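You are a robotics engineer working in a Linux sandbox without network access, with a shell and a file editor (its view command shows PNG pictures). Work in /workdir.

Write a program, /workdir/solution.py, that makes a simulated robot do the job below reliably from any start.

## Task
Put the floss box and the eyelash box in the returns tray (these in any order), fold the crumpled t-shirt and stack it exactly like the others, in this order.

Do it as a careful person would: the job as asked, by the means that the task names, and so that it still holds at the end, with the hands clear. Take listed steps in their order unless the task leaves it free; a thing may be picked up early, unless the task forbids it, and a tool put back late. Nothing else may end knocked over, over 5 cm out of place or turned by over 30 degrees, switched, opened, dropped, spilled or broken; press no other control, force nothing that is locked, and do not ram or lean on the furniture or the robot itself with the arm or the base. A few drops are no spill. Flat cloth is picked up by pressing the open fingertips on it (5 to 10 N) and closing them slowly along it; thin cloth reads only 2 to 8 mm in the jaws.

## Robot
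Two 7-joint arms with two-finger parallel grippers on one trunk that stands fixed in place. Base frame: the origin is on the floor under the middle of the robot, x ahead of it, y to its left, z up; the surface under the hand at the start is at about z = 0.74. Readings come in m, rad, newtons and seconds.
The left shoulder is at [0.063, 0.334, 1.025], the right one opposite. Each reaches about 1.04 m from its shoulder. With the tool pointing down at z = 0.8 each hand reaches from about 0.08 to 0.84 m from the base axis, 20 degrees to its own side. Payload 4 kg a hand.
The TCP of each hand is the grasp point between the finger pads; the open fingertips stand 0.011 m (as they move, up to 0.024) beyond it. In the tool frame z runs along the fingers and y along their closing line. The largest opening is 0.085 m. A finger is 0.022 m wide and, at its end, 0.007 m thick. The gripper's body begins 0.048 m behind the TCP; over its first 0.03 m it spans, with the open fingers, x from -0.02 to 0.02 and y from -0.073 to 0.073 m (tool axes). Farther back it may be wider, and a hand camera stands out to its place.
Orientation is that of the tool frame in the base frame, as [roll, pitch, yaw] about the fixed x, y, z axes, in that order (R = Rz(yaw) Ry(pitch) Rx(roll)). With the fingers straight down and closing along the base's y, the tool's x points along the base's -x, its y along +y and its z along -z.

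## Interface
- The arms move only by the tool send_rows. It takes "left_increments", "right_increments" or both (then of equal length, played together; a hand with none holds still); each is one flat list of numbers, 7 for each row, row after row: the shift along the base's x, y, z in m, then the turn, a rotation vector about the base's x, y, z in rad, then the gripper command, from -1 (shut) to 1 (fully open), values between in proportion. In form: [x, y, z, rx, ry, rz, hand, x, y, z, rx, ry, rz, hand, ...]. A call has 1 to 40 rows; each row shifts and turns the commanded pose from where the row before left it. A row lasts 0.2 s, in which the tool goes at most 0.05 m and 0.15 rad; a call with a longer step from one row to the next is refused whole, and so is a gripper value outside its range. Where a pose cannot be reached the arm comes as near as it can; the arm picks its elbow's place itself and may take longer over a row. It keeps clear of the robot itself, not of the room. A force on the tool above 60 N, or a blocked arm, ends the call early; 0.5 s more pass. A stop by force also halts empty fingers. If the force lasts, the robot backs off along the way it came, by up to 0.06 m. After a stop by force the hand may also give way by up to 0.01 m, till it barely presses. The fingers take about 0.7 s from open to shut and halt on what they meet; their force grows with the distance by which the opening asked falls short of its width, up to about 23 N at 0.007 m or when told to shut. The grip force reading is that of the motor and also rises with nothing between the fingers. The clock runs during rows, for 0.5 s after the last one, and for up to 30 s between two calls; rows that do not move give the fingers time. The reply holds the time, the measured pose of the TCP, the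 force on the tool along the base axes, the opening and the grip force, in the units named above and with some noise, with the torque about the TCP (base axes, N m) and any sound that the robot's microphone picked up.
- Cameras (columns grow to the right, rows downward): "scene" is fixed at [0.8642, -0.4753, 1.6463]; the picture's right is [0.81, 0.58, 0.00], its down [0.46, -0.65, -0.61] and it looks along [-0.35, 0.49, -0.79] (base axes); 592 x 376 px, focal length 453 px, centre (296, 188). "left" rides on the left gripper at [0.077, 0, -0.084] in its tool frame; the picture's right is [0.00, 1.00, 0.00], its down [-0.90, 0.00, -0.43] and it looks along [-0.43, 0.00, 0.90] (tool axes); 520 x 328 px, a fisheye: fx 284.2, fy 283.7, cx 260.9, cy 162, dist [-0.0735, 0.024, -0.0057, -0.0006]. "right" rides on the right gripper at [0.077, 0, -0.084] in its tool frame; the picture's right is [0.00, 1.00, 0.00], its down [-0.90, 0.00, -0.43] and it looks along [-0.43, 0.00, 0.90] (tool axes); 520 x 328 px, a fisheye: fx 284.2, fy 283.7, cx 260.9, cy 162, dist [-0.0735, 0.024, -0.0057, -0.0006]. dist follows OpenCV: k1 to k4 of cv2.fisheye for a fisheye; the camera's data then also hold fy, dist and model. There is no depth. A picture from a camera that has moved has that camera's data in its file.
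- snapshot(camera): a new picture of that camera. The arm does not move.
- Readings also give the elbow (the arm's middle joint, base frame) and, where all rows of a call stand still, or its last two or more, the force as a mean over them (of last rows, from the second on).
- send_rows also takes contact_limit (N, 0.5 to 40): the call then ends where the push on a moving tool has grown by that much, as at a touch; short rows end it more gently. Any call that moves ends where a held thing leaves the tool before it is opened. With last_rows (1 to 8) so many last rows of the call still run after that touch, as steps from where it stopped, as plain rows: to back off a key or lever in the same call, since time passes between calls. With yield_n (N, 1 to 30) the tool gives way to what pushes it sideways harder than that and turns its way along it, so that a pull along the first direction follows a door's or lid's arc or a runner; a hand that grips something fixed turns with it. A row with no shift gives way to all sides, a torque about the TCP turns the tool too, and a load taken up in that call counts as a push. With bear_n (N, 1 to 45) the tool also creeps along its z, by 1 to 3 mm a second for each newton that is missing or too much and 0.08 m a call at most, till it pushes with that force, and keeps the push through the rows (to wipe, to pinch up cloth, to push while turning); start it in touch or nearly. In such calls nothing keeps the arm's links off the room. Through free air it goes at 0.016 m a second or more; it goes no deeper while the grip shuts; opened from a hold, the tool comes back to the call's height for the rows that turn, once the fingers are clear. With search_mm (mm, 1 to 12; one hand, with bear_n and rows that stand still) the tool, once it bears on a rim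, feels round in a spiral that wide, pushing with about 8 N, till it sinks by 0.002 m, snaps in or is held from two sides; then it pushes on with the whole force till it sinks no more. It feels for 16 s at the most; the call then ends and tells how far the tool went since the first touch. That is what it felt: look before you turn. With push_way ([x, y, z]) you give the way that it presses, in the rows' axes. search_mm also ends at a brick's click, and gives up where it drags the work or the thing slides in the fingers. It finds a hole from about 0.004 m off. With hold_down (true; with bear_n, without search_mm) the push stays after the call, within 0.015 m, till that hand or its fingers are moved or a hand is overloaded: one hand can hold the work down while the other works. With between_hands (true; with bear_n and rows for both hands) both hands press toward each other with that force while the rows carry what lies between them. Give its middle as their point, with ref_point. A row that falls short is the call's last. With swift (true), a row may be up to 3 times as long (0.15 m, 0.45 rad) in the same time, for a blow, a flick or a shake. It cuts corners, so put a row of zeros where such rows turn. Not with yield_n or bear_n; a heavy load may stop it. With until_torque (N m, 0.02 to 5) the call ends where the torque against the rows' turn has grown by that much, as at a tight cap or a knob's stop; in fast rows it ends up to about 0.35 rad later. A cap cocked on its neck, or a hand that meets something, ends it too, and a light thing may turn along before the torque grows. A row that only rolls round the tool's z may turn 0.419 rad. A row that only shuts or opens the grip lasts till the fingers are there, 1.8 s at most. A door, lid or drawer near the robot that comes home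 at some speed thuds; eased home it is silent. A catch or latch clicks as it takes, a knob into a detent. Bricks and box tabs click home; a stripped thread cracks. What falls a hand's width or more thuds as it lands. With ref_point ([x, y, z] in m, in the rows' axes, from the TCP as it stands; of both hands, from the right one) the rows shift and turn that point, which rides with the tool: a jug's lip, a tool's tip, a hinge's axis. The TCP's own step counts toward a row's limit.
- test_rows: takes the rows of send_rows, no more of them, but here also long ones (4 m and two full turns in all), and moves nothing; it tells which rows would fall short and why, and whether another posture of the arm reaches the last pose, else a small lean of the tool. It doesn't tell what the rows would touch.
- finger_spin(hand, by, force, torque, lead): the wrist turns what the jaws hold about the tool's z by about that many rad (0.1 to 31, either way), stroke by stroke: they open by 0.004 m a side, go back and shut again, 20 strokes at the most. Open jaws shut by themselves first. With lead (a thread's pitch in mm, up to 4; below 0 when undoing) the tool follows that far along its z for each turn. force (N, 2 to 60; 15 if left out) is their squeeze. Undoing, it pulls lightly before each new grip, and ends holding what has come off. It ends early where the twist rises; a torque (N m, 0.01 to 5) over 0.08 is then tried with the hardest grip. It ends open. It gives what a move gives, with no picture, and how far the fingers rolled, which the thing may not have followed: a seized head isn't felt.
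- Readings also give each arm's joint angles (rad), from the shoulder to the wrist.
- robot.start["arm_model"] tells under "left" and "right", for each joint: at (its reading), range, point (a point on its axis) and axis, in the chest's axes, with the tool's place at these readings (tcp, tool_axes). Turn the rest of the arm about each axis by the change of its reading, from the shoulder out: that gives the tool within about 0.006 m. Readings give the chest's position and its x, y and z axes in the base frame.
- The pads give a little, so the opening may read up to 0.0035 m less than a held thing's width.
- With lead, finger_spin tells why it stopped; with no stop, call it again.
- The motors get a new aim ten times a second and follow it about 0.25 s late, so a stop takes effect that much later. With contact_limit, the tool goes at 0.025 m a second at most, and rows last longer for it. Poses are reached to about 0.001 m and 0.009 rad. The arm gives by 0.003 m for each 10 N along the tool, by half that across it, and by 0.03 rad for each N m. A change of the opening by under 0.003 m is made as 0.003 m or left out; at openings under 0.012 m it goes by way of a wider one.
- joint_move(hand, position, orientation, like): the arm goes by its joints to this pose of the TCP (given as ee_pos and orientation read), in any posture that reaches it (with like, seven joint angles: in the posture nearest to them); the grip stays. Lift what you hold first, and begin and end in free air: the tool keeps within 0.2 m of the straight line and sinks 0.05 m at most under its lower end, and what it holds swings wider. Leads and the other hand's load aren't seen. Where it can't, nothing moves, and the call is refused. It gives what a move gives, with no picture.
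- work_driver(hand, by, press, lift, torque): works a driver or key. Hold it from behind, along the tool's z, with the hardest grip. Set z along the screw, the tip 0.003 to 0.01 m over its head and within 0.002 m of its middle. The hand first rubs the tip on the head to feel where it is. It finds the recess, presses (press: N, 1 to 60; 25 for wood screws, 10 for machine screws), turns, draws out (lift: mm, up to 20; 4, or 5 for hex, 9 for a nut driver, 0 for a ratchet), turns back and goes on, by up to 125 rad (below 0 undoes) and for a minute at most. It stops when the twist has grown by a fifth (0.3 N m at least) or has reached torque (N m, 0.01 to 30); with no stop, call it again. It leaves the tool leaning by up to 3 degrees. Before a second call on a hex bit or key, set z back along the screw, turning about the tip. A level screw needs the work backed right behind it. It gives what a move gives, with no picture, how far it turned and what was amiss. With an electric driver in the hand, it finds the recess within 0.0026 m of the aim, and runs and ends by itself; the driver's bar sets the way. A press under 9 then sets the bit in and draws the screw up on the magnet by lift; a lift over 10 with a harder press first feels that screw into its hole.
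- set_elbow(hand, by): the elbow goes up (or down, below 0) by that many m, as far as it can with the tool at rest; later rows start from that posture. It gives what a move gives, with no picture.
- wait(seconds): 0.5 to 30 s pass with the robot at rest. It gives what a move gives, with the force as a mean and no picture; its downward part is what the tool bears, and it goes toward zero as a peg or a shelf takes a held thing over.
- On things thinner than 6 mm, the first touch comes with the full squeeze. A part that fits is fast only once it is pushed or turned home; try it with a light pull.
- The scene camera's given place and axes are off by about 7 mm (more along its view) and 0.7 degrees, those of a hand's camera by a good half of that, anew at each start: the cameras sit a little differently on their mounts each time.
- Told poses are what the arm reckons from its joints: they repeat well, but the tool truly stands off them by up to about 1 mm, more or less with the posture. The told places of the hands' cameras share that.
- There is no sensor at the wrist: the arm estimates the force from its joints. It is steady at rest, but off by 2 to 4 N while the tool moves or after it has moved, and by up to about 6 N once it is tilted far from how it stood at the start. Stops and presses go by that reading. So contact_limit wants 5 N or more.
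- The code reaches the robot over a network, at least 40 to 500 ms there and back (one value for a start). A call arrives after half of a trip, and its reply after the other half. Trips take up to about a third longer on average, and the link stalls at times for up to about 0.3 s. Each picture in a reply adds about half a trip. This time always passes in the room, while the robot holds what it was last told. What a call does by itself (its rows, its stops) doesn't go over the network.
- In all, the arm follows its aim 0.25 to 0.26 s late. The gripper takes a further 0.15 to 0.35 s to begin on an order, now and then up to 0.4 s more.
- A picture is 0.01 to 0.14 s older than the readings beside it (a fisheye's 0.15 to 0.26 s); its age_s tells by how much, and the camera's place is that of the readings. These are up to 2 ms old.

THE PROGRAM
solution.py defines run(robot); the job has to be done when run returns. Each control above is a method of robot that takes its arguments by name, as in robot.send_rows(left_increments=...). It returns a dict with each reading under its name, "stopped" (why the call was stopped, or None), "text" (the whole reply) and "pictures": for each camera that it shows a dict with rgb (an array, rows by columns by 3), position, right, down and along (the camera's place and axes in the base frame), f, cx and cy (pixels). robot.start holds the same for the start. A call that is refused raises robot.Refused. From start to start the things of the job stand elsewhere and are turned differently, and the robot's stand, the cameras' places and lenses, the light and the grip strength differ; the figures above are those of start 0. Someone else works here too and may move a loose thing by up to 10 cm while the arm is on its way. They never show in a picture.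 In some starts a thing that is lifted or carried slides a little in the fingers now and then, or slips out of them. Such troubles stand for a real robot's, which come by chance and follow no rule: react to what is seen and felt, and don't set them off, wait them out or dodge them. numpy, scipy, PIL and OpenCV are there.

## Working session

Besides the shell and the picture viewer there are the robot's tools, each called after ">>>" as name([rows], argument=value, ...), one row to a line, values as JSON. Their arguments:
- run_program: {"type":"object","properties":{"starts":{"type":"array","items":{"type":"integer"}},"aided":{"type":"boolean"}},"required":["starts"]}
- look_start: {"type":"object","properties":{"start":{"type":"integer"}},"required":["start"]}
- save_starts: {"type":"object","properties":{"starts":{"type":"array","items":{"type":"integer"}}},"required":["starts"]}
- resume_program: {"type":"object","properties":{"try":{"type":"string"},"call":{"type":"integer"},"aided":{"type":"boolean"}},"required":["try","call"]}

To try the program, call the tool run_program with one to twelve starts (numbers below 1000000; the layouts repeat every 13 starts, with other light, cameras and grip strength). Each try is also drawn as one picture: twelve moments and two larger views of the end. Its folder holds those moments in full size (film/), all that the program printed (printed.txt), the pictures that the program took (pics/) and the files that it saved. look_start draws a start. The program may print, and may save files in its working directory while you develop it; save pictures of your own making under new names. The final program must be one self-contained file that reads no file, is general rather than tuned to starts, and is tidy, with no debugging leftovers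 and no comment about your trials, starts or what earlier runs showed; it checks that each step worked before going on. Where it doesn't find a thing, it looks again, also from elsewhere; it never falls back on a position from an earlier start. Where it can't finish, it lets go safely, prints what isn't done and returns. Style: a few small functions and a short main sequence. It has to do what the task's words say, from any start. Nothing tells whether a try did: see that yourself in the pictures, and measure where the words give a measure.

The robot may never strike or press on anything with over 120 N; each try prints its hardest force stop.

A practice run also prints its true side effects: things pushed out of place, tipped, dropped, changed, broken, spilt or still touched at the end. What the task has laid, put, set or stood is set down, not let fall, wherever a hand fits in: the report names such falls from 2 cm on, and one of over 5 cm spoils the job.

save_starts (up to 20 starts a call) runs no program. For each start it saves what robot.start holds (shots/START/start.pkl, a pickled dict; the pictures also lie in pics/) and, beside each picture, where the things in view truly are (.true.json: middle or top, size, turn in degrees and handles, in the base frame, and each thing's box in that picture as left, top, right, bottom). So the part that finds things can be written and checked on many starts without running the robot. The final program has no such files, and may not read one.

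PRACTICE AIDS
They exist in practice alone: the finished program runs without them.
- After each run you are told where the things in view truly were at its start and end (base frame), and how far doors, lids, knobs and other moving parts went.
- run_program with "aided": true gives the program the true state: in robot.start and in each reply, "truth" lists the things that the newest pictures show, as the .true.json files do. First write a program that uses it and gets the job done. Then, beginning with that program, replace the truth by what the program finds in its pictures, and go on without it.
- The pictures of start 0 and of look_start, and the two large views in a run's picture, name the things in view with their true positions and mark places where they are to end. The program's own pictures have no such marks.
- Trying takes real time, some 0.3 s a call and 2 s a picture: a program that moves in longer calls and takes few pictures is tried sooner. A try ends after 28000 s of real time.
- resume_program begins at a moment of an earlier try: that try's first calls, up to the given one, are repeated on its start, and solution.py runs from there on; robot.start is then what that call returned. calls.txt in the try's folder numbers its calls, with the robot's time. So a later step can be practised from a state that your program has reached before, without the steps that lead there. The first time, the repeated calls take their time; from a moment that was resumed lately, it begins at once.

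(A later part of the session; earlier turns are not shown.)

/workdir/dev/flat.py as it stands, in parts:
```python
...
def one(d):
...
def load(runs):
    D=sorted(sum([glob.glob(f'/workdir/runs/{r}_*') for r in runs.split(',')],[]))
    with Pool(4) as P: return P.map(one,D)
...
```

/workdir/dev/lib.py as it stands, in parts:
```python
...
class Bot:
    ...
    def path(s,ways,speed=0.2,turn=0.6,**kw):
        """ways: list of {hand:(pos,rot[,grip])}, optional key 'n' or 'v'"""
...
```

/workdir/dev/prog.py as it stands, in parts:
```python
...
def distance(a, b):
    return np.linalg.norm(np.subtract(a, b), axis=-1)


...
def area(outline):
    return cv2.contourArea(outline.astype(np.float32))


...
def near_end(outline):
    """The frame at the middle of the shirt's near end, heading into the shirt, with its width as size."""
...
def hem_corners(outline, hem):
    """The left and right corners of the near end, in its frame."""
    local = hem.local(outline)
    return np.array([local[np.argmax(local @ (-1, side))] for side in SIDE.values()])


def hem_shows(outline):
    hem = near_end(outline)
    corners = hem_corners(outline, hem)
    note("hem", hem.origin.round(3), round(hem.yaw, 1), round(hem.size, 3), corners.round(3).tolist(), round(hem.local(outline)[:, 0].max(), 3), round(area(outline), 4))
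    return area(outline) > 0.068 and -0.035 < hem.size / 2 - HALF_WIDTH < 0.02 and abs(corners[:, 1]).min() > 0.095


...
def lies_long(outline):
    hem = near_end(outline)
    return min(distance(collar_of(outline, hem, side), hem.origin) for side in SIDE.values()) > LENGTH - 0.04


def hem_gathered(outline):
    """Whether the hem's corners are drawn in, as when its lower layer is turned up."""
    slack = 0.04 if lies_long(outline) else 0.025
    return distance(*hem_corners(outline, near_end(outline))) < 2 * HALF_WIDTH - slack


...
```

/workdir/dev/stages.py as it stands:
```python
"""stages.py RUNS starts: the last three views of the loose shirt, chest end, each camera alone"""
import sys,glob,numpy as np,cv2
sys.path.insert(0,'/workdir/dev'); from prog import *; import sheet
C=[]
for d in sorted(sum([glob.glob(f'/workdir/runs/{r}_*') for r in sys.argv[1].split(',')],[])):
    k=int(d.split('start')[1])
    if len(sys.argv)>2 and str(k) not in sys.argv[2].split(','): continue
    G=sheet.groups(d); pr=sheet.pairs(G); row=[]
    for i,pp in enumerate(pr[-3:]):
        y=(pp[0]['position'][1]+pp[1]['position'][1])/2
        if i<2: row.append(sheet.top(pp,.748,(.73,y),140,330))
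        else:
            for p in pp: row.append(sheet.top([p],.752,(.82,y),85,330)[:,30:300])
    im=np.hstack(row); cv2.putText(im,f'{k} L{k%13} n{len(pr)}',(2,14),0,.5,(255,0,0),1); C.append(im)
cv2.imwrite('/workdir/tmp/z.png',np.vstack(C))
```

View /workdir/tmp/z.png

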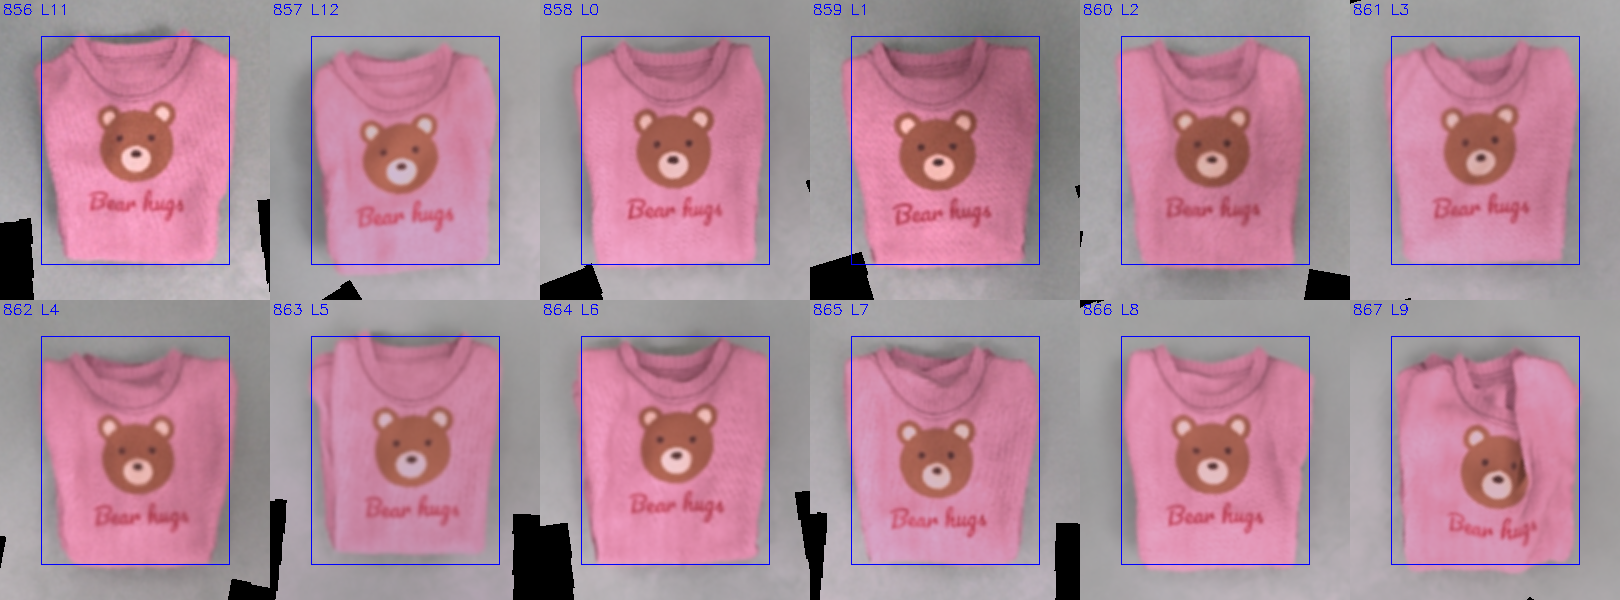

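```bash
cd /workdir && python3 dev/stages.py 057 867,863,865 && cp tmp/z.png tmp/z0.png && python3 dev/pre.py 057 867,863 && python3 dev/flat.py 057 0 | cut -c1-150; python3 dev/pre.py 057 867,863
```

```text
856 L11 n 5 flat 2 area 0.1393 hem 324 corners 312 len 435 W [320, 326, 326] strip [150, 152, 152, 156, 164, 168]
857 L12 n 5 flat 2 area 0.1376 hem 315 corners 302 len 436 W [306, 318, 320] strip [142, 142, 144, 152, 158, 160]
858 L0  n 5 flat 2 area 0.1385 hem 319 corners 304 len 435 W [308, 320, 318] strip [130, 136, 144, 156, 160, 164]
859 L1  n 5 flat 2 area 0.1379 hem 318 corners 308 len 438 W [312, 320, 320] strip [146, 148, 146, 152, 160, 160]
860 L2  n 5 flat 2 area 0.1398 hem 319 corners 310 len 436 W [316, 322, 322] strip [138, 148, 150, 156, 158, 158]
861 L3  n 8 flat 5 area 0.1367 hem 317 corners 304 len 435 W [308, 318, 318] strip [140, 140, 144, 152, 158, 158]
862 L4  n 7 flat 2 area 0.1368 hem 320 corners 308 len 428 W [310, 324, 324] strip [150, 154, 154, 152, 166, 172]
863 L5  n 6 flat 3 area 0.1385 hem 322 corners 298 len 435 W [308, 322, 324] strip [144, 144, 148, 154, 156, 154]
864 L6  n 5 flat 2 area 0.1374 hem 317 corners 302 len 434 W [310, 318, 318] strip [146, 152, 158, 164, 170, 166]
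865 L7  n 5 flat 2 area 0.1376 hem 316 corners 310 len 439 W [314, 318, 320] strip [148, 152, 154, 158, 158, 156]
866 L8  n 5 flat 2 area 0.1393 hem 322 corners 304 len 438 W [308, 324, 322] strip [142, 144, 160, 160, 162, 166]
867 L9  n 5 flat 2 area 0.1402 hem 321 corners 318 len 437 W [320, 322, 322] strip [142, 148, 156, 174, 168, 158]
```

View /workdir/tmp/z0.png

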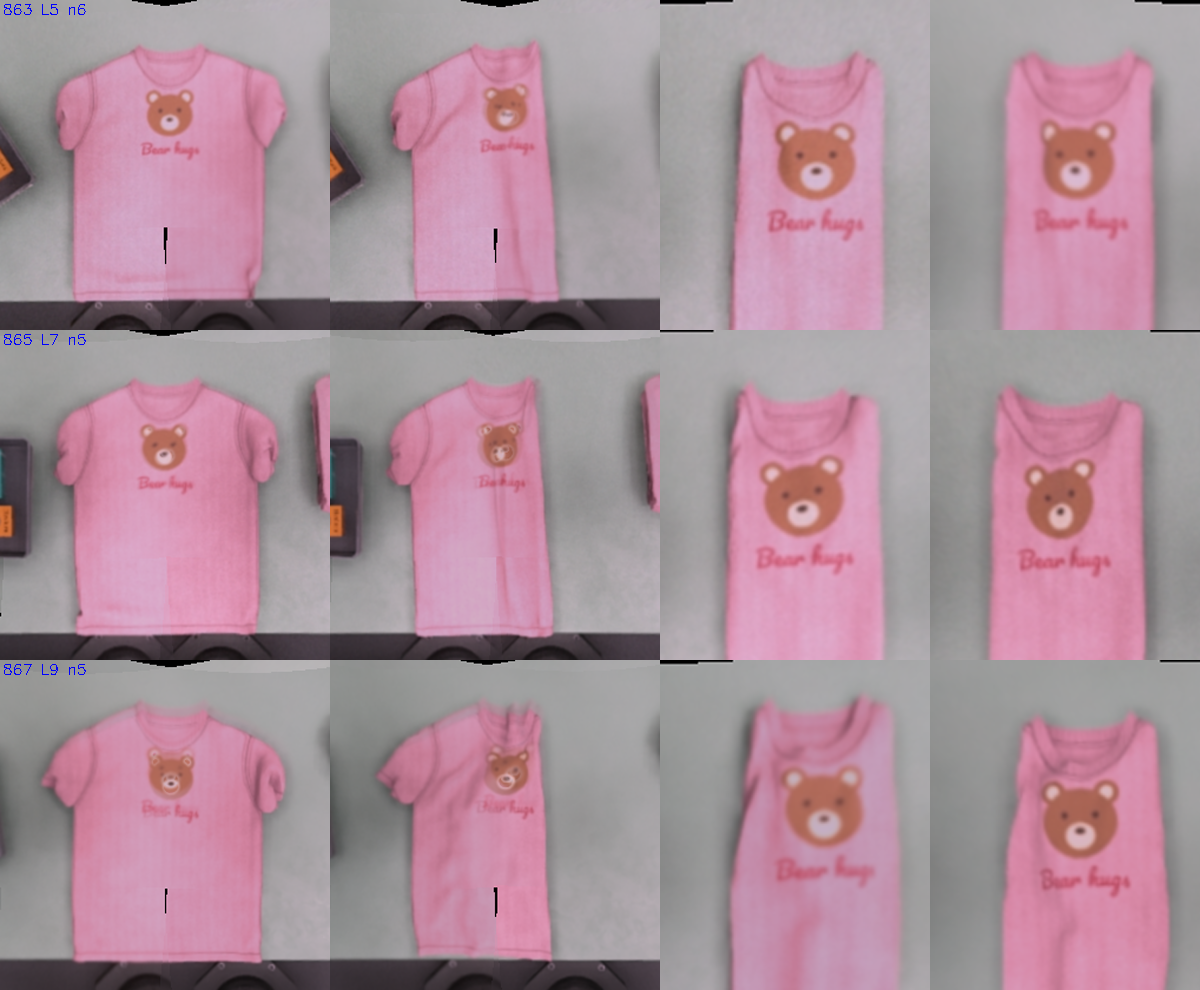

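View /workdir/tmp/z.png

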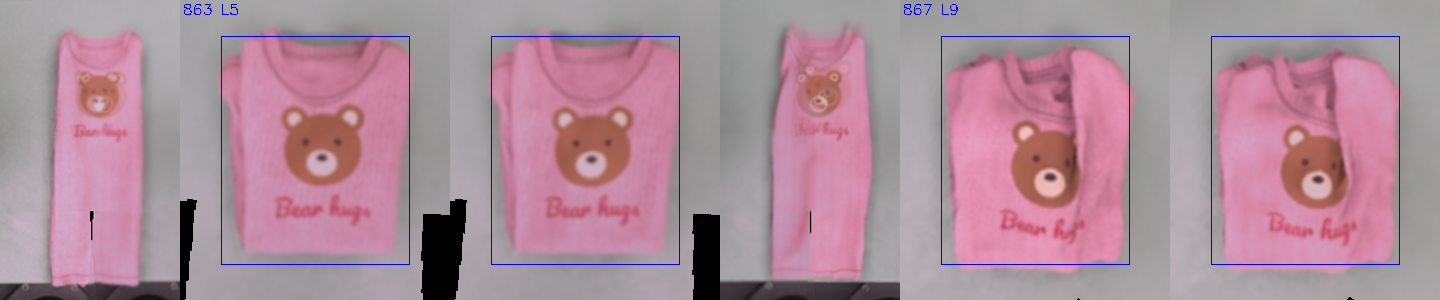

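View /workdir/runs/057_start863/film.png

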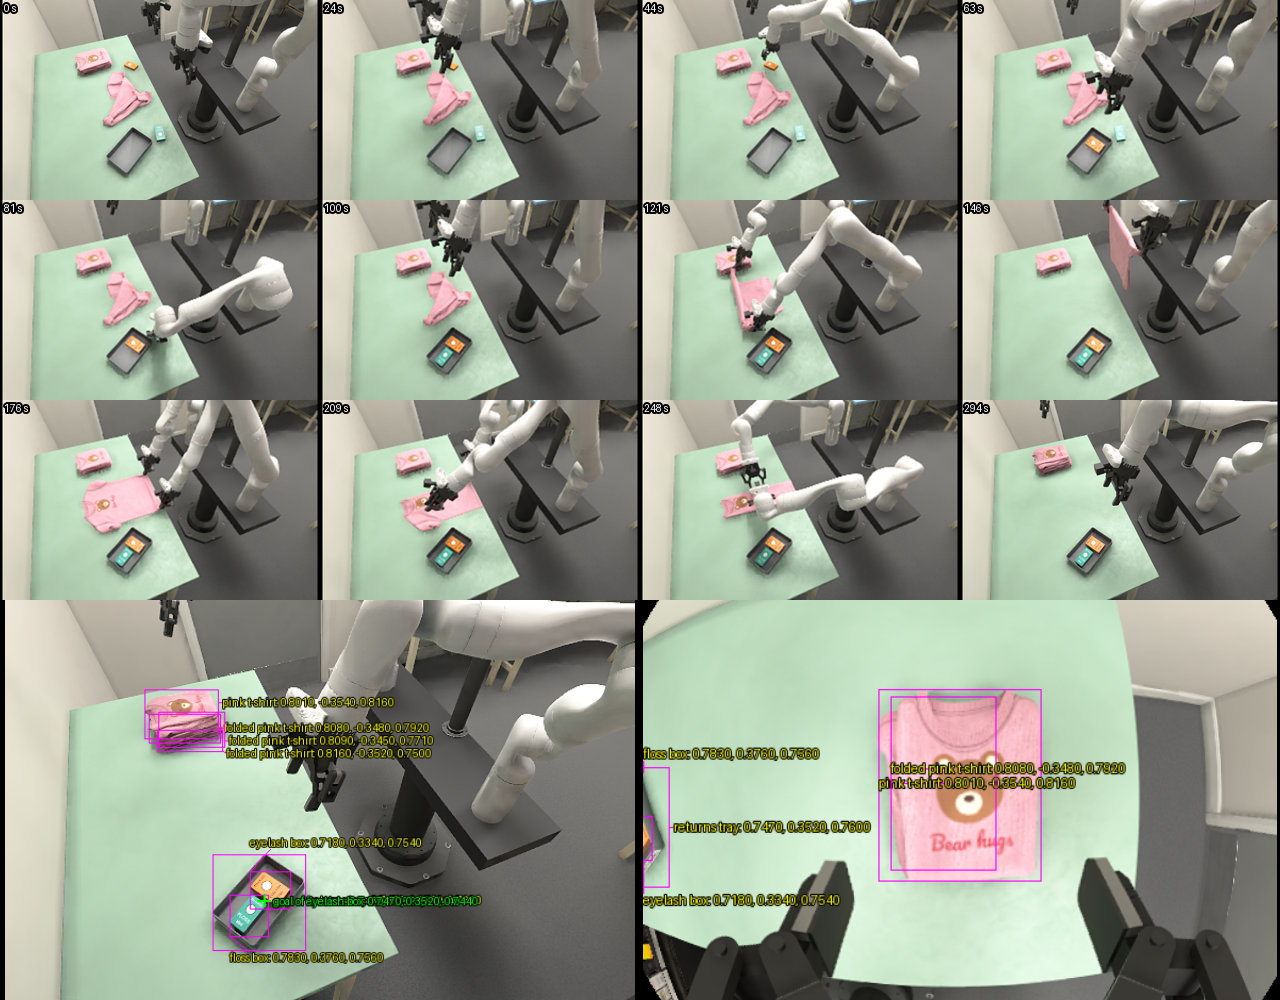

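```bash
cd /workdir && cat > tmp/g.py <<'E'
import sys,glob,re,ast,numpy as np,pickle
sys.path.insert(0,'/workdir/dev'); from prog import *
A=[]
for d in sorted(glob.glob('/workdir/runs/0[45]*_start*')):
    try: log=open(d+'/log.txt').read()
    except: continue
    if not 44<=int(d.split('/')[-1][:3])<=52: continue
    L=[l for l in log.split('\n') if re.search(r'\] (hold|top\d+|fold) ',l)]
    idx=[i for i,l in enumerate(L) if '] fold ' in l]
    for n,i in enumerate(idx):
        if '] hold' not in L[i-2] or '] hold' not in L[i-3]: continue
        h0,h1=(ast.literal_eval(L[j].split('hold ')[1]) for j in (i-3,i-2))
        top=re.search(r'(top\d+)',L[i-1]).group(1); o=np.load(f'{d}/{top}.npy'); hem=near_end(o); T=float(L[i-1].split('TOP ')[1]); op=float(re.search(r'open ([\d.]+)',L[i-1]).group(1))
        far,near=list(h0); side=int(re.search(r'fold (-?1)',L[i]).group(1))
        A.append(dict(d=d,top=top,n=n,side=side,w=hem.size,area=area(o),T=T,op=op,far=far,fw=h0[far][0],nw=h0[near][0],fw1=h1[far][0],nw1=h1[near][0],ff=h0[far][2],nf=h0[near][2],fz=h0[far][1][2],nz=h0[near][1][2]))
pickle.dump(A,open('/workdir/tmp/g.pkl','wb'))
B=sorted([a for a in A if a['n']==0],key=lambda a:a['w'])
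for a in B[:30]+B[30::5]: print(a['d'].split('/')[-1],a['side'],a['far'][0],f"w {a['w']*1000:.0f} area {a['area']:.3f} TOP {a['T']:.3f} open {a['op']} far {a['fw']*1000:.1f}/{a['fw1']*1000:.1f} F{a['fz']} near {a['nw']*1000:.1f}/{a['nw1']*1000:.1f} F{a['nz']}")
for k in ('fw','nw','fz','nz'): print(k,[round(np.corrcoef([a[k] for a in B],[a[j] for a in B])[0,1],2) for j in ('w','area','T')])
E
python3 tmp/g.py
```

```text
050_start632 -1 l w 214 area 0.091 TOP 0.775 open 0.62 far 3.5/3.5 F3.2 near 2.4/2.4 F2.8
050_start625 -1 l w 218 area 0.093 TOP 0.771 open 0.64 far 4.7/3.1 F7.4 near 4.7/4.3 F8.6
052_start810 -1 r w 220 area 0.094 TOP 0.770 open 0.66 far 4.8/3.2 F4.2 near 2.8/2.3 F6.9
051_start699 -1 r w 224 area 0.096 TOP 0.777 open 0.66 far 3.6/3.6 F3.0 near 3.2/2.1 F5.2
050_start634 1 r w 224 area 0.096 TOP 0.769 open 0.65 far 2.9/2.9 F8.7 near 4.4/4.4 F2.8
052_start790 -1 r w 226 area 0.096 TOP 0.772 open 0.65 far 2.9/2.9 F5.8 near 3.1/2.9 F6.5
050_start628 1 r w 227 area 0.094 TOP 0.770 open 0.64 far 3.2/2.7 F6.2 near 3.5/3.2 F6.1
045_start431 -1 l w 228 area 0.100 TOP 0.771 open 0.68 far 4.8/3.3 F3.7 near 3.3/3.3 F7.7
052_start764 -1 r w 228 area 0.097 TOP 0.767 open 0.67 far 2.7/2.7 F5.4 near 3.6/3.6 F7.7
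051_start686 -1 r w 229 area 0.097 TOP 0.764 open 0.68 far 4.0/3.6 F4.3 near 3.6/3.2 F7.5
052_start771 -1 r w 229 area 0.101 TOP 0.773 open 0.66 far 4.4/4.1 F3.6 near 5.4/3.1 F5.5
049_start619 -1 l w 229 area 0.094 TOP 0.773 open 0.66 far 3.2/3.2 F5.6 near 2.8/2.4 F4.4
051_start732 1 r w 230 area 0.098 TOP 0.769 open 0.68 far 2.7/2.7 F5.8 near 4.0/4.0 F7.1
050_start645 -1 l w 230 area 0.097 TOP 0.771 open 0.66 far 3.2/3.2 F7.1 near 2.3/2.3 F6.3
049_start534 -1 l w 230 area 0.095 TOP 0.769 open 0.65 far 3.6/3.6 F6.5 near 3.2/2.9 F5.0
051_start667 -1 r w 230 area 0.095 TOP 0.770 open 0.66 far 3.1/3.1 F1.9 near 3.6/3.6 F10.2
049_start580 -1 l w 230 area 0.101 TOP 0.772 open 0.68 far 3.3/3.3 F4.1 near 4.5/4.5 F5.1
051_start673 -1 r w 230 area 0.100 TOP 0.768 open 0.69 far 2.7/2.4 F4.3 near 3.3/3.3 F7.0
049_start556 1 r w 231 area 0.099 TOP 0.774 open 0.68 far 2.8/2.8 F3.8 near 3.6/3.6 F8.7
045_start454 -1 l w 231 area 0.095 TOP 0.771 open 0.65 far 3.6/3.1 F5.7 near 3.1/3.1 F9.4
052_start784 -1 r w 232 area 0.098 TOP 0.766 open 0.68 far 4.1/4.1 F3.9 near 2.7/2.7 F6.2
044_start417 -1 l w 232 area 0.100 TOP 0.773 open 0.68 far 3.7/3.7 F3.4 near 2.8/2.8 F7.0
046_start463 -1 l w 232 area 0.098 TOP 0.768 open 0.67 far 3.3/3.3 F3.3 near 2.3/2.3 F1.8
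052_start803 -1 r w 233 area 0.099 TOP 0.765 open 0.68 far 3.3/3.3 F2.7 near 3.6/3.6 F4.5
048_start589 1 r w 233 area 0.100 TOP 0.773 open 0.69 far 3.6/3.6 F2.9 near 3.6/3.6 F7.4
050_start658 -1 l w 233 area 0.098 TOP 0.769 open 0.67 far 3.5/3.5 F2.7 near 2.9/2.9 F4.9
046_start464 -1 l w 233 area 0.099 TOP 0.771 open 0.68 far 3.2/3.2 F2.0 near 4.3/4.1 F5.3
046_start455 -1 l w 234 area 0.101 TOP 0.769 open 0.69 far 4.0/3.5 F5.0 near 2.9/2.9 F6.1
052_start797 -1 r w 234 area 0.097 TOP 0.768 open 0.66 far 3.1/3.1 F2.4 near 4.4/3.9 F7.6
051_start706 1 r w 234 area 0.098 TOP 0.775 open 0.67 far 2.7/2.7 F1.6 near 3.5/3.5 F6.3
048_start602 1 r w 234 area 0.096 TOP 0.772 open 0.67 far 3.7/3.1 F6.1 near 4.0/4.0 F7.1
052_start777 -1 r w 236 area 0.099 TOP 0.773 open 0.67 far 4.0/4.0 F2.4 near 2.9/2.9 F4.3
045_start439 1 r w 236 area 0.101 TOP 0.771 open 0.69 far 3.3/3.3 F4.6 near 2.6/2.6 F4.3
044_start424 -1 l w 238 area 0.103 TOP 0.768 open 0.69 far 4.1/4.1 F4.7 near 4.3/2.4 F6.9
046_start467 -1 l w 239 area 0.099 TOP 0.772 open 0.68 far 3.2/3.2 F4.1 near 4.3/4.0 F9.1
045_start438 -1 l w 240 area 0.101 TOP 0.769 open 0.69 far 4.9/4.0 F6.2 near 3.2/3.2 F5.5
050_start660 1 r w 240 area 0.103 TOP 0.767 open 0.7 far 3.1/3.1 F2.5 near 3.1/3.1 F5.3
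048_start545 -1 l w 241 area 0.101 TOP 0.778 open 0.69 far 3.7/3.7 F5.7 near 2.4/2.4 F4.5
045_start429 -1 l w 242 area 0.101 TOP 0.771 open 0.7 far 3.3/3.3 F3.9 near 3.6/3.6 F8.5
047_start502 -1 l w 243 area 0.101 TOP 0.772 open 0.69 far 3.1/2.8 F2.2 near 3.1/3.1 F6.3
048_start576 1 r w 244 area 0.103 TOP 0.770 open 0.71 far 2.8/2.8 F4.4 near 4.8/4.8 F6.0
047_start506 -1 l w 246 area 0.103 TOP 0.775 open 0.69 far 5.6/2.8 F6.6 near 4.1/3.6 F5.1
044_start416 -1 l w 247 area 0.105 TOP 0.767 open 0.72 far 2.8/2.8 F7.6 near 3.8/3.8 F5.5
047_start497 -1 l w 248 area 0.102 TOP 0.780 open 0.7 far 4.4/4.1 F2.9 near 3.7/3.7 F5.2
044_start420 -1 r w 250 area 0.104 TOP 0.768 open 0.7 far 5.7/3.0 F3.0 near 3.0/3.0 F4.5
049_start530 1 r w 254 area 0.103 TOP 0.765 open 0.7 far 3.6/3.6 F4.1 near 3.6/3.6 F5.4
fw [np.float64(-0.07), np.float64(-0.1), np.float64(0.06)]
nw [np.float64(0.02), np.float64(0.1), np.float64(0.01)]
fz [np.float64(-0.03), np.float64(-0.08), np.float64(-0.13)]
nz [np.float64(-0.07), np.float64(-0.14), np.float64(0.02)]
```

```bash
cd /workdir && python3 - <<'E'
import sys; sys.path.insert(0,'/workdir/dev')
from flat import *
R=[]
for k in (861,863):
    _,out=one(f'/workdir/runs/057_start{k}'); S=[]
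    for i,s in enumerate(out[:6]):
        o=s['o']; hem=near_end(o); c=hem_corners(o,hem); print(k,i,round(area(o),3),round(hem.size,3),round(distance(*c),3),c.round(3).tolist(),hem_shows(o),hem_shows(o) and (lies_long(o),hem_gathered(o))); S.append(s['im'])
    R.append(np.hstack(S))
cv2.imwrite('tmp/z.png',np.vstack(R))
E
```

```text
861 0 0.06 0.255 0.328 [[-0.013, 0.171], [-0.017, -0.157]] False False
861 1 0.076 0.311 0.286 [[0.005, 0.155], [0.004, -0.131]] True (np.False_, np.True_)
861 2 0.059 0.269 0.289 [[-0.001, 0.124], [0.015, -0.164]] False False
861 3 0.12 0.417 0.405 [[0.075, 0.188], [0.075, -0.217]] False False
861 4 0.098 0.321 0.316 [[-0.001, 0.156], [-0.001, -0.159]] True (np.False_, np.False_)
861 5 0.137 0.317 0.304 [[-0.004, 0.153], [-0.002, -0.151]] True (np.True_, np.False_)
863 0 0.06 0.226 0.336 [[-0.049, 0.16], [0.019, -0.169]] False False
863 1 0.083 0.312 0.29 [[-0.0, 0.143], [-0.001, -0.147]] True (np.False_, np.True_)
863 2 0.092 0.328 0.324 [[0.0, 0.164], [-0.0, -0.16]] True (np.False_, np.False_)
863 3 0.138 0.322 0.298 [[-0.002, 0.155], [0.002, -0.144]] True (np.True_, np.False_)
863 4 0.1 0.24 0.24 [[-0.002, 0.116], [-0.002, -0.124]] False False
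863 5 0.066 0.155 0.148 [[0.0, 0.077], [-0.002, -0.072]] False False
```

View /workdir/tmp/z.png

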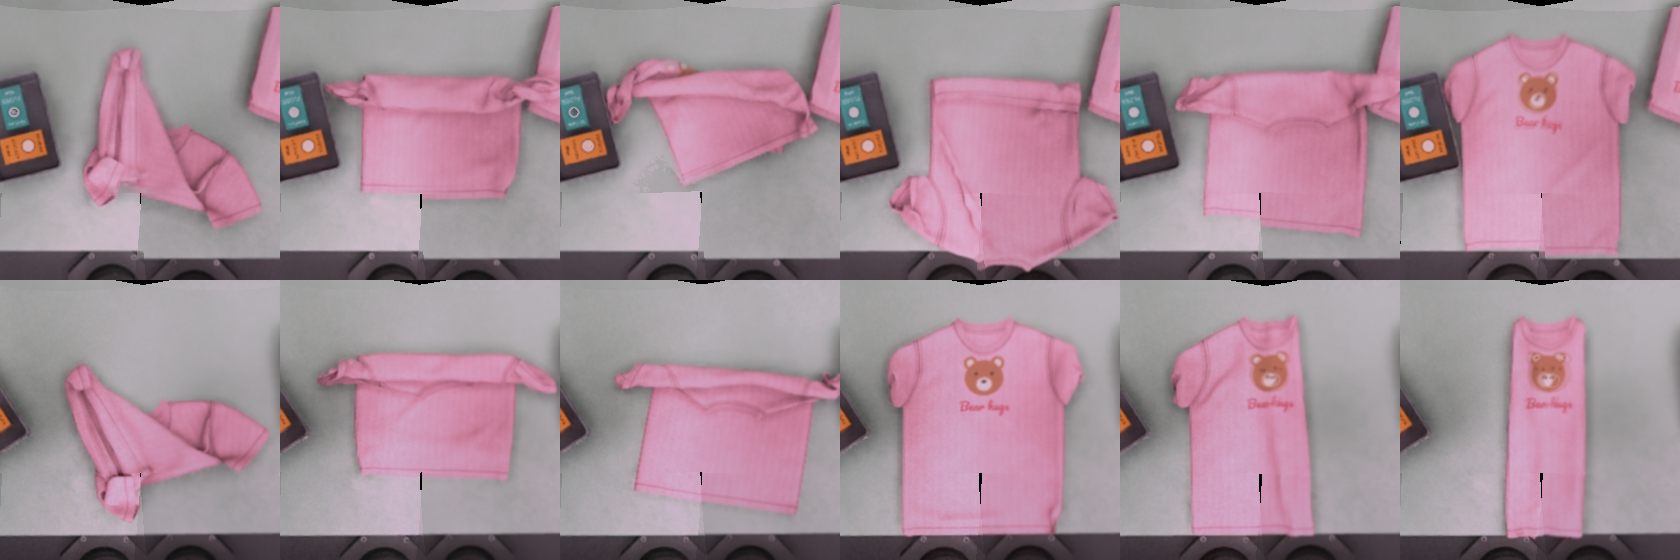

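```bash
cd /workdir && cmp solution.py dev/sol_057.py && echo unchanged
```

```text
unchanged
```

>>> run_program(starts=[868,869,870,871,872,873,874,875,876,877,878,879], aided=false)

```text
start 868: the program ran to its end; ended at 309 s after 153 calls; force stops 0; side effects: none; picture: runs/058_start868/film.png
truly, at the start (base frame, m): floss box middle [0.578, 0.235, 0.752], turned -15.0 degrees; returns top [0.739, 0.258, 0.744], turned -108.0 degrees; eyelash box middle [0.573, -0.362, 0.75], turned 164.0 degrees; pink t-shirt middle [0.743, -0.013, 0.752], its own corners (two of the hem, then the upper outer ends) [[0.876, 0.074, 0.763], [0.69, -0.019, 0.771], [0.726, -0.257, 0.741], [0.61, 0.053, 0.753]], the middle of its top edge [0.799, -0.015, 0.742], 42% lying open; returns tray middle [0.739, 0.258, 0.76], turned -108.0 degrees; folded pink t-shirt middle [0.76, -0.456, 0.792], turned -85.0 degrees; folded pink t-shirt middle [0.761, -0.452, 0.771], turned -84.0 degrees
truly, at the end (base frame, m): floss box middle [0.777, 0.248, 0.756], turned 72.0 degrees; returns top [0.739, 0.258, 0.744], turned -108.0 degrees; eyelash box middle [0.705, 0.27, 0.754], turned -18.0 degrees; pink t-shirt middle [0.748, -0.458, 0.816], its own corners (two of the hem, then the upper outer ends) [[0.817, -0.391, 0.809], [0.815, -0.496, 0.805], [0.82, -0.476, 0.824], [0.816, -0.467, 0.811]], the middle of its top edge [0.853, -0.436, 0.804], 27% lying open; folded pink t-shirt middle [0.76, -0.457, 0.792], turned -86.0 degrees; folded pink t-shirt middle [0.761, -0.453, 0.771], turned -85.0 degrees; folded pink t-shirt middle [0.768, -0.46, 0.75], turned -87.0 degrees; returns tray middle [0.739, 0.258, 0.76], turned -108.0 degrees

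start 869: the program ran to its end; ended at 277 s after 143 calls; force stops 0; side effects: none; picture: runs/058_start869/film.png
truly, at the start (base frame, m): floss box middle [0.565, 0.236, 0.752], turned 15.0 degrees; returns top [0.745, 0.4, 0.744], turned -109.0 degrees; eyelash box middle [0.614, -0.287, 0.75], turned -179.0 degrees; pink t-shirt middle [0.701, 0.024, 0.752], its own corners (two of the hem, then the upper outer ends) [[0.836, 0.109, 0.762], [0.648, 0.019, 0.771], [0.68, -0.219, 0.741], [0.568, 0.092, 0.753]], the middle of its top edge [0.757, 0.022, 0.742], 42% lying open; returns tray middle [0.745, 0.4, 0.76], turned -109.0 degrees; folded pink t-shirt middle [0.807, -0.368, 0.792], turned -95.0 degrees; folded pink t-shirt middle [0.806, -0.371, 0.771], turned -93.0 degrees
truly, at the end (base frame, m): floss box middle [0.781, 0.388, 0.756], turned 71.0 degrees; returns top [0.745, 0.4, 0.744], turned -109.0 degrees; eyelash box middle [0.706, 0.413, 0.754], turned -19.0 degrees; pink t-shirt middle [0.799, -0.364, 0.815], its own corners (two of the hem, then the upper outer ends) [[0.871, -0.336, 0.805], [0.872, -0.385, 0.809], [0.863, -0.327, 0.818], [0.87, -0.391, 0.82]], the middle of its top edge [0.907, -0.374, 0.805], 28% lying open; folded pink t-shirt middle [0.807, -0.368, 0.792], turned -95.0 degrees; folded pink t-shirt middle [0.806, -0.371, 0.771], turned -93.0 degrees; folded pink t-shirt middle [0.811, -0.379, 0.75], turned -96.0 degrees; returns tray middle [0.745, 0.4, 0.76], turned -109.0 degrees

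start 870: the program ran to its end; ended at 276 s after 137 calls; force stops 0; side effects: none; picture: runs/058_start870/film.png
truly, at the start (base frame, m): floss box middle [0.604, 0.231, 0.752], turned -15.0 degrees; returns top [0.728, 0.4, 0.744], turned -92.0 degrees; eyelash box middle [0.571, -0.399, 0.75], turned 153.0 degrees; pink t-shirt middle [0.658, 0.046, 0.752], its own corners (two of the hem, then the upper outer ends) [[0.799, 0.119, 0.763], [0.604, 0.045, 0.771], [0.617, -0.196, 0.741], [0.532, 0.124, 0.753]], the middle of its top edge [0.713, 0.039, 0.742], 42% lying open; returns tray middle [0.728, 0.4, 0.76], turned -92.0 degrees; folded pink t-shirt middle [0.829, -0.346, 0.792], turned -122.0 degrees; folded pink t-shirt middle [0.826, -0.341, 0.771], turned -121.0 degrees
truly, at the end (base frame, m): floss box middle [0.769, 0.398, 0.756], turned 89.0 degrees; returns top [0.728, 0.4, 0.744], turned -92.0 degrees; eyelash box middle [0.685, 0.402, 0.754], turned 178.0 degrees; pink t-shirt middle [0.809, -0.336, 0.817], its own corners (two of the hem, then the upper outer ends) [[0.895, -0.363, 0.805], [0.877, -0.386, 0.809], [0.817, -0.361, 0.819], [0.809, -0.368, 0.821]], the middle of its top edge [0.902, -0.394, 0.804], 25% lying open; folded pink t-shirt middle [0.83, -0.346, 0.792], turned -122.0 degrees; folded pink t-shirt middle [0.826, -0.341, 0.771], turned -121.0 degrees; folded pink t-shirt middle [0.828, -0.349, 0.75], turned -123.0 degrees; returns tray middle [0.728, 0.4, 0.76], turned -92.0 degrees

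start 871: the program ran to its end; ended at 270 s after 170 calls; force stops 0; side effects: none; picture: runs/058_start871/film.png
truly, at the start (base frame, m): floss box middle [0.592, 0.32, 0.752], turned 15.0 degrees; returns top [0.767, 0.358, 0.744], turned -89.0 degrees; eyelash box middle [0.583, -0.277, 0.75], turned -165.0 degrees; pink t-shirt middle [0.746, 0.118, 0.752], its own corners (two of the hem, then the upper outer ends) [[0.893, 0.18, 0.762], [0.693, 0.121, 0.771], [0.688, -0.119, 0.741], [0.626, 0.206, 0.753]], the middle of its top edge [0.801, 0.107, 0.742], 42% lying open
truly, at the end (base frame, m): floss box middle [0.807, 0.36, 0.756], turned 92.0 degrees; returns top [0.767, 0.358, 0.744], turned -89.0 degrees; eyelash box middle [0.727, 0.357, 0.754], turned -178.0 degrees; pink t-shirt middle [0.817, -0.27, 0.816], its own corners (two of the hem, then the upper outer ends) [[0.905, -0.262, 0.81], [0.874, -0.329, 0.808], [0.845, -0.291, 0.817], [0.853, -0.29, 0.818]], the middle of its top edge [0.925, -0.303, 0.804], 27% lying open; folded pink t-shirt middle [0.824, -0.273, 0.792], turned -111.0 degrees; folded pink t-shirt middle [0.821, -0.273, 0.771], turned -110.0 degrees; folded pink t-shirt middle [0.825, -0.278, 0.75], turned -112.0 degrees; returns tray middle [0.767, 0.358, 0.76], turned -89.0 degrees

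start 872: the program ran to its end; ended at 277 s after 137 calls; force stops 0; side effects: none; picture: runs/058_start872/film.png
truly, at the start (base frame, m): floss box middle [0.56, 0.291, 0.752], turned -7.0 degrees; returns top [0.754, 0.329, 0.744], turned -75.0 degrees; eyelash box middle [0.607, -0.238, 0.75], turned 172.0 degrees; pink t-shirt middle [0.715, 0.03, 0.752], its own corners (two of the hem, then the upper outer ends) [[0.812, 0.156, 0.763], [0.667, 0.007, 0.771], [0.78, -0.206, 0.741], [0.568, 0.048, 0.753]], the middle of its top edge [0.769, 0.047, 0.742], 42% lying open; returns tray middle [0.754, 0.329, 0.76], turned -75.0 degrees; folded pink t-shirt middle [0.821, -0.352, 0.792], turned -107.0 degrees
truly, at the end (base frame, m): floss box middle [0.79, 0.342, 0.756], turned 105.0 degrees; returns top [0.754, 0.329, 0.744], turned -75.0 degrees; eyelash box middle [0.714, 0.32, 0.754], turned -165.0 degrees; pink t-shirt middle [0.807, -0.351, 0.816], its own corners (two of the hem, then the upper outer ends) [[0.898, -0.324, 0.81], [0.876, -0.4, 0.815], [0.879, -0.365, 0.81], [0.838, -0.404, 0.827]], the middle of its top edge [0.912, -0.39, 0.804], 26% lying open; folded pink t-shirt middle [0.821, -0.352, 0.792], turned -107.0 degrees; folded pink t-shirt middle [0.819, -0.355, 0.771], turned -106.0 degrees; folded pink t-shirt middle [0.823, -0.36, 0.75], turned -108.0 degrees; returns tray middle [0.754, 0.329, 0.76], turned -75.0 degrees

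start 873: the program ran to its end; ended at 283 s after 137 calls; force stops 0; side effects: none; picture: runs/058_start873/film.png
truly, at the start (base frame, m): floss box middle [0.573, 0.348, 0.752], turned 25.0 degrees; returns top [0.758, 0.358, 0.744], turned -56.0 degrees; eyelash box middle [0.572, -0.317, 0.75], turned -167.0 degrees; pink t-shirt middle [0.672, 0.094, 0.752], its own corners (two of the hem, then the upper outer ends) [[0.812, 0.171, 0.763], [0.619, 0.092, 0.771], [0.637, -0.148, 0.741], [0.544, 0.169, 0.753]], the middle of its top edge [0.728, 0.088, 0.742], 42% lying open; folded pink t-shirt middle [0.849, -0.242, 0.792], turned -80.0 degrees; folded pink t-shirt middle [0.849, -0.237, 0.771], turned -79.0 degrees; returns tray middle [0.758, 0.358, 0.76], turned -56.0 degrees; folded pink t-shirt middle [0.857, -0.242, 0.75], turned -81.0 degrees
truly, at the end (base frame, m): floss box middle [0.791, 0.381, 0.756], turned 123.0 degrees; returns top [0.758, 0.358, 0.744], turned -56.0 degrees; eyelash box middle [0.721, 0.336, 0.754], turned -147.0 degrees; pink t-shirt middle [0.84, -0.249, 0.817], its own corners (two of the hem, then the upper outer ends) [[0.905, -0.187, 0.809], [0.911, -0.27, 0.805], [0.879, -0.243, 0.821], [0.885, -0.243, 0.822]], the middle of its top edge [0.957, -0.237, 0.804], 28% lying open; folded pink t-shirt middle [0.849, -0.242, 0.792], turned -80.0 degrees; folded pink t-shirt middle [0.849, -0.237, 0.771], turned -79.0 degrees; folded pink t-shirt middle [0.857, -0.242, 0.75], turned -81.0 degrees; returns tray middle [0.758, 0.358, 0.76], turned -56.0 degrees

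start 874: the program ran to its end; ended at 381 s after 178 calls; force stops 0; side effects: none; picture: runs/058_start874/film.png
truly, at the start (base frame, m): floss box middle [0.562, 0.297, 0.752], turned -5.0 degrees; returns top [0.746, 0.31, 0.744], turned -76.0 degrees; eyelash box middle [0.604, -0.387, 0.75], turned -173.0 degrees; pink t-shirt middle [0.701, 0.046, 0.752], its own corners (two of the hem, then the upper outer ends) [[0.856, 0.083, 0.762], [0.649, 0.058, 0.771], [0.603, -0.178, 0.741], [0.597, 0.153, 0.753]], the middle of its top edge [0.753, 0.026, 0.742], 42% lying open; returns tray middle [0.746, 0.31, 0.76], turned -76.0 degrees; folded pink t-shirt middle [0.872, -0.253, 0.792], turned -107.0 degrees; folded pink t-shirt middle [0.869, -0.257, 0.771], turned -106.0 degrees
truly, at the end (base frame, m): floss box middle [0.784, 0.318, 0.756], turned 104.0 degrees; returns top [0.746, 0.31, 0.744], turned -76.0 degrees; eyelash box middle [0.709, 0.301, 0.754], turned -166.0 degrees; pink t-shirt middle [0.855, -0.259, 0.821], its own corners (two of the hem, then the upper outer ends) [[0.907, -0.281, 0.808], [0.929, -0.284, 0.804], [0.907, -0.301, 0.827], [0.904, -0.289, 0.821]], the middle of its top edge [0.977, -0.304, 0.803], 26% lying open; folded pink t-shirt middle [0.872, -0.253, 0.792], turned -107.0 degrees; folded pink t-shirt middle [0.869, -0.257, 0.771], turned -106.0 degrees; folded pink t-shirt middle [0.873, -0.262, 0.75], turned -108.0 degrees; returns tray middle [0.746, 0.31, 0.76], turned -76.0 degrees
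Trying again: the eyelash box is not in the fingers

start 875: the program ran to its end; ended at 303 s after 147 calls; force stops 0; side effects: none; picture: runs/058_start875/film.png
truly, at the start (base frame, m): floss box middle [0.588, 0.247, 0.752], turned -18.0 degrees; returns top [0.753, 0.304, 0.744], turned -64.0 degrees; eyelash box middle [0.616, -0.31, 0.75], turned 159.0 degrees; pink t-shirt middle [0.743, 0.032, 0.752], its own corners (two of the hem, then the upper outer ends) [[0.894, 0.083, 0.762], [0.69, 0.04, 0.771], [0.666, -0.2, 0.741], [0.63, 0.129, 0.753]], the middle of its top edge [0.797, 0.017, 0.742], 42% lying open; returns tray middle [0.753, 0.304, 0.76], turned -64.0 degrees
truly, at the end (base frame, m): floss box middle [0.787, 0.322, 0.756], turned 115.0 degrees; returns top [0.753, 0.304, 0.744], turned -64.0 degrees; eyelash box middle [0.715, 0.285, 0.754], turned -155.0 degrees; pink t-shirt middle [0.836, -0.415, 0.817], its own corners (two of the hem, then the upper outer ends) [[0.906, -0.376, 0.805], [0.903, -0.423, 0.806], [0.905, -0.438, 0.822], [0.879, -0.423, 0.821]], the middle of its top edge [0.935, -0.371, 0.804], 27% lying open; folded pink t-shirt middle [0.857, -0.404, 0.792], turned -79.0 degrees; folded pink t-shirt middle [0.857, -0.399, 0.771], turned -78.0 degrees; folded pink t-shirt middle [0.864, -0.403, 0.75], turned -80.0 degrees; returns tray middle [0.753, 0.304, 0.76], turned -64.0 degrees

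start 876: the program ran to its end; ended at 247 s after 126 calls; force stops 0; side effects: none; picture: runs/058_start876/film.png
truly, at the start (base frame, m): floss box middle [0.583, 0.322, 0.752], turned -11.0 degrees; returns top [0.747, 0.352, 0.744], turned -57.0 degrees; eyelash box middle [0.573, -0.231, 0.75], turned -143.0 degrees; pink t-shirt middle [0.677, 0.02, 0.752], its own corners (two of the hem, then the upper outer ends) [[0.791, 0.131, 0.763], [0.626, 0.004, 0.771], [0.708, -0.222, 0.741], [0.533, 0.058, 0.753]], the middle of its top edge [0.732, 0.03, 0.742], 42% lying open; returns tray middle [0.747, 0.352, 0.76], turned -57.0 degrees; folded pink t-shirt middle [0.808, -0.348, 0.792], turned -87.0 degrees; folded pink t-shirt middle [0.809, -0.345, 0.771], turned -86.0 degrees; folded pink t-shirt middle [0.816, -0.352, 0.75], turned -89.0 degrees
truly, at the end (base frame, m): floss box middle [0.784, 0.373, 0.756], turned 123.0 degrees; returns top [0.747, 0.352, 0.744], turned -57.0 degrees; eyelash box middle [0.717, 0.335, 0.754], turned -147.0 degrees; pink t-shirt middle [0.798, -0.348, 0.817], its own corners (two of the hem, then the upper outer ends) [[0.876, -0.277, 0.804], [0.873, -0.403, 0.807], [0.842, -0.365, 0.821], [0.84, -0.348, 0.815]], the middle of its top edge [0.908, -0.353, 0.804], 27% lying open; folded pink t-shirt middle [0.808, -0.348, 0.792], turned -87.0 degrees; folded pink t-shirt middle [0.809, -0.345, 0.771], turned -86.0 degrees; folded pink t-shirt middle [0.816, -0.352, 0.75], turned -89.0 degrees; returns tray middle [0.747, 0.352, 0.76], turned -57.0 degrees

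start 877: the program ran to its end; ended at 367 s after 193 calls; force stops 0; side effects: none; picture: runs/058_start877/film.png
truly, at the start (base frame, m): floss box middle [0.574, 0.383, 0.752], turned -17.0 degrees; returns top [0.742, 0.448, 0.744], turned -115.0 degrees; eyelash box middle [0.598, -0.225, 0.75], turned 175.0 degrees; pink t-shirt middle [0.707, 0.141, 0.752], its own corners (two of the hem, then the upper outer ends) [[0.858, 0.189, 0.762], [0.654, 0.148, 0.771], [0.628, -0.091, 0.741], [0.595, 0.238, 0.753]], the middle of its top edge [0.761, 0.125, 0.742], 42% lying open; returns tray middle [0.742, 0.448, 0.76], turned -115.0 degrees
truly, at the end (base frame, m): floss box middle [0.777, 0.431, 0.756], turned 65.0 degrees; returns top [0.742, 0.448, 0.744], turned -115.0 degrees; eyelash box middle [0.703, 0.465, 0.754], turned -25.0 degrees; pink t-shirt middle [0.786, -0.285, 0.817], its own corners (two of the hem, then the upper outer ends) [[0.865, -0.246, 0.806], [0.845, -0.344, 0.804], [0.837, -0.271, 0.819], [0.861, -0.318, 0.809]], the middle of its top edge [0.899, -0.294, 0.804], 27% lying open; folded pink t-shirt middle [0.802, -0.289, 0.792], turned -98.0 degrees; folded pink t-shirt middle [0.8, -0.294, 0.771], turned -97.0 degrees; folded pink t-shirt middle [0.805, -0.303, 0.75], turned -99.0 degrees
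Trying again: the floss box is not in the fingers
Trying again: a move was stopped: stopped in row 1 (right hand): the held thing left the tool; the commanded pose is now the measured one

start 878: the program ran to its end; ended at 308 s after 147 calls; force stops 0; side effects: none; picture: runs/058_start878/film.png
truly, at the start (base frame, m): floss box middle [0.569, 0.292, 0.752], turned -9.0 degrees; returns top [0.726, 0.322, 0.744], turned -91.0 degrees; eyelash box middle [0.625, -0.354, 0.75], turned -159.0 degrees; pink t-shirt middle [0.698, 0.085, 0.752], its own corners (two of the hem, then the upper outer ends) [[0.841, 0.155, 0.763], [0.645, 0.086, 0.771], [0.652, -0.155, 0.741], [0.574, 0.167, 0.753]], the middle of its top edge [0.754, 0.077, 0.742], 42% lying open; folded pink t-shirt middle [0.821, -0.31, 0.792], turned -88.0 degrees; folded pink t-shirt middle [0.822, -0.308, 0.771], turned -87.0 degrees; returns tray middle [0.726, 0.322, 0.76], turned -91.0 degrees; folded pink t-shirt middle [0.827, -0.315, 0.75], turned -90.0 degrees
truly, at the end (base frame, m): floss box middle [0.762, 0.319, 0.756], turned 89.0 degrees; returns top [0.726, 0.322, 0.744], turned -91.0 degrees; eyelash box middle [0.682, 0.322, 0.754], turned 179.0 degrees; pink t-shirt middle [0.813, -0.307, 0.816], its own corners (two of the hem, then the upper outer ends) [[0.888, -0.267, 0.805], [0.889, -0.34, 0.805], [0.862, -0.281, 0.811], [0.884, -0.355, 0.817]], the middle of its top edge [0.921, -0.306, 0.804], 27% lying open; folded pink t-shirt middle [0.821, -0.309, 0.792], turned -88.0 degrees; folded pink t-shirt middle [0.822, -0.308, 0.771], turned -87.0 degrees; folded pink t-shirt middle [0.827, -0.315, 0.75], turned -90.0 degrees; returns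 tray middle [0.726, 0.322, 0.76], turned -91.0 degrees

start 879: the program ran to its end; ended at 283 s after 150 calls; force stops 0; side effects: none; picture: runs/058_start879/film.png
truly, at the start (base frame, m): floss box middle [0.552, 0.221, 0.752], turned -20.0 degrees; returns top [0.719, 0.387, 0.744], turned -89.0 degrees; eyelash box middle [0.6, -0.345, 0.75], turned -172.0 degrees; pink t-shirt middle [0.77, 0.035, 0.752], its own corners (two of the hem, then the upper outer ends) [[0.924, 0.075, 0.763], [0.717, 0.046, 0.771], [0.677, -0.191, 0.741], [0.664, 0.14, 0.753]], the middle of its top edge [0.822, 0.016, 0.742], 42% lying open; returns tray middle [0.719, 0.387, 0.76], turned -89.0 degrees
truly, at the end (base frame, m): floss box middle [0.759, 0.39, 0.756], turned 90.0 degrees; returns top [0.719, 0.387, 0.744], turned -89.0 degrees; eyelash box middle [0.679, 0.39, 0.754], turned 180.0 degrees; pink t-shirt middle [0.856, -0.286, 0.815], its own corners (two of the hem, then the upper outer ends) [[0.959, -0.249, 0.805], [0.911, -0.357, 0.81], [0.87, -0.339, 0.83], [0.883, -0.319, 0.815]], the middle of its top edge [0.97, -0.305, 0.804], 29% lying open; folded pink t-shirt middle [0.865, -0.284, 0.792], turned -112.0 degrees; folded pink t-shirt middle [0.862, -0.283, 0.771], turned -111.0 degrees; folded pink t-shirt middle [0.866, -0.289, 0.75], turned -113.0 degrees; returns tray middle [0.719, 0.387, 0.76], turned -89.0 degrees
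```

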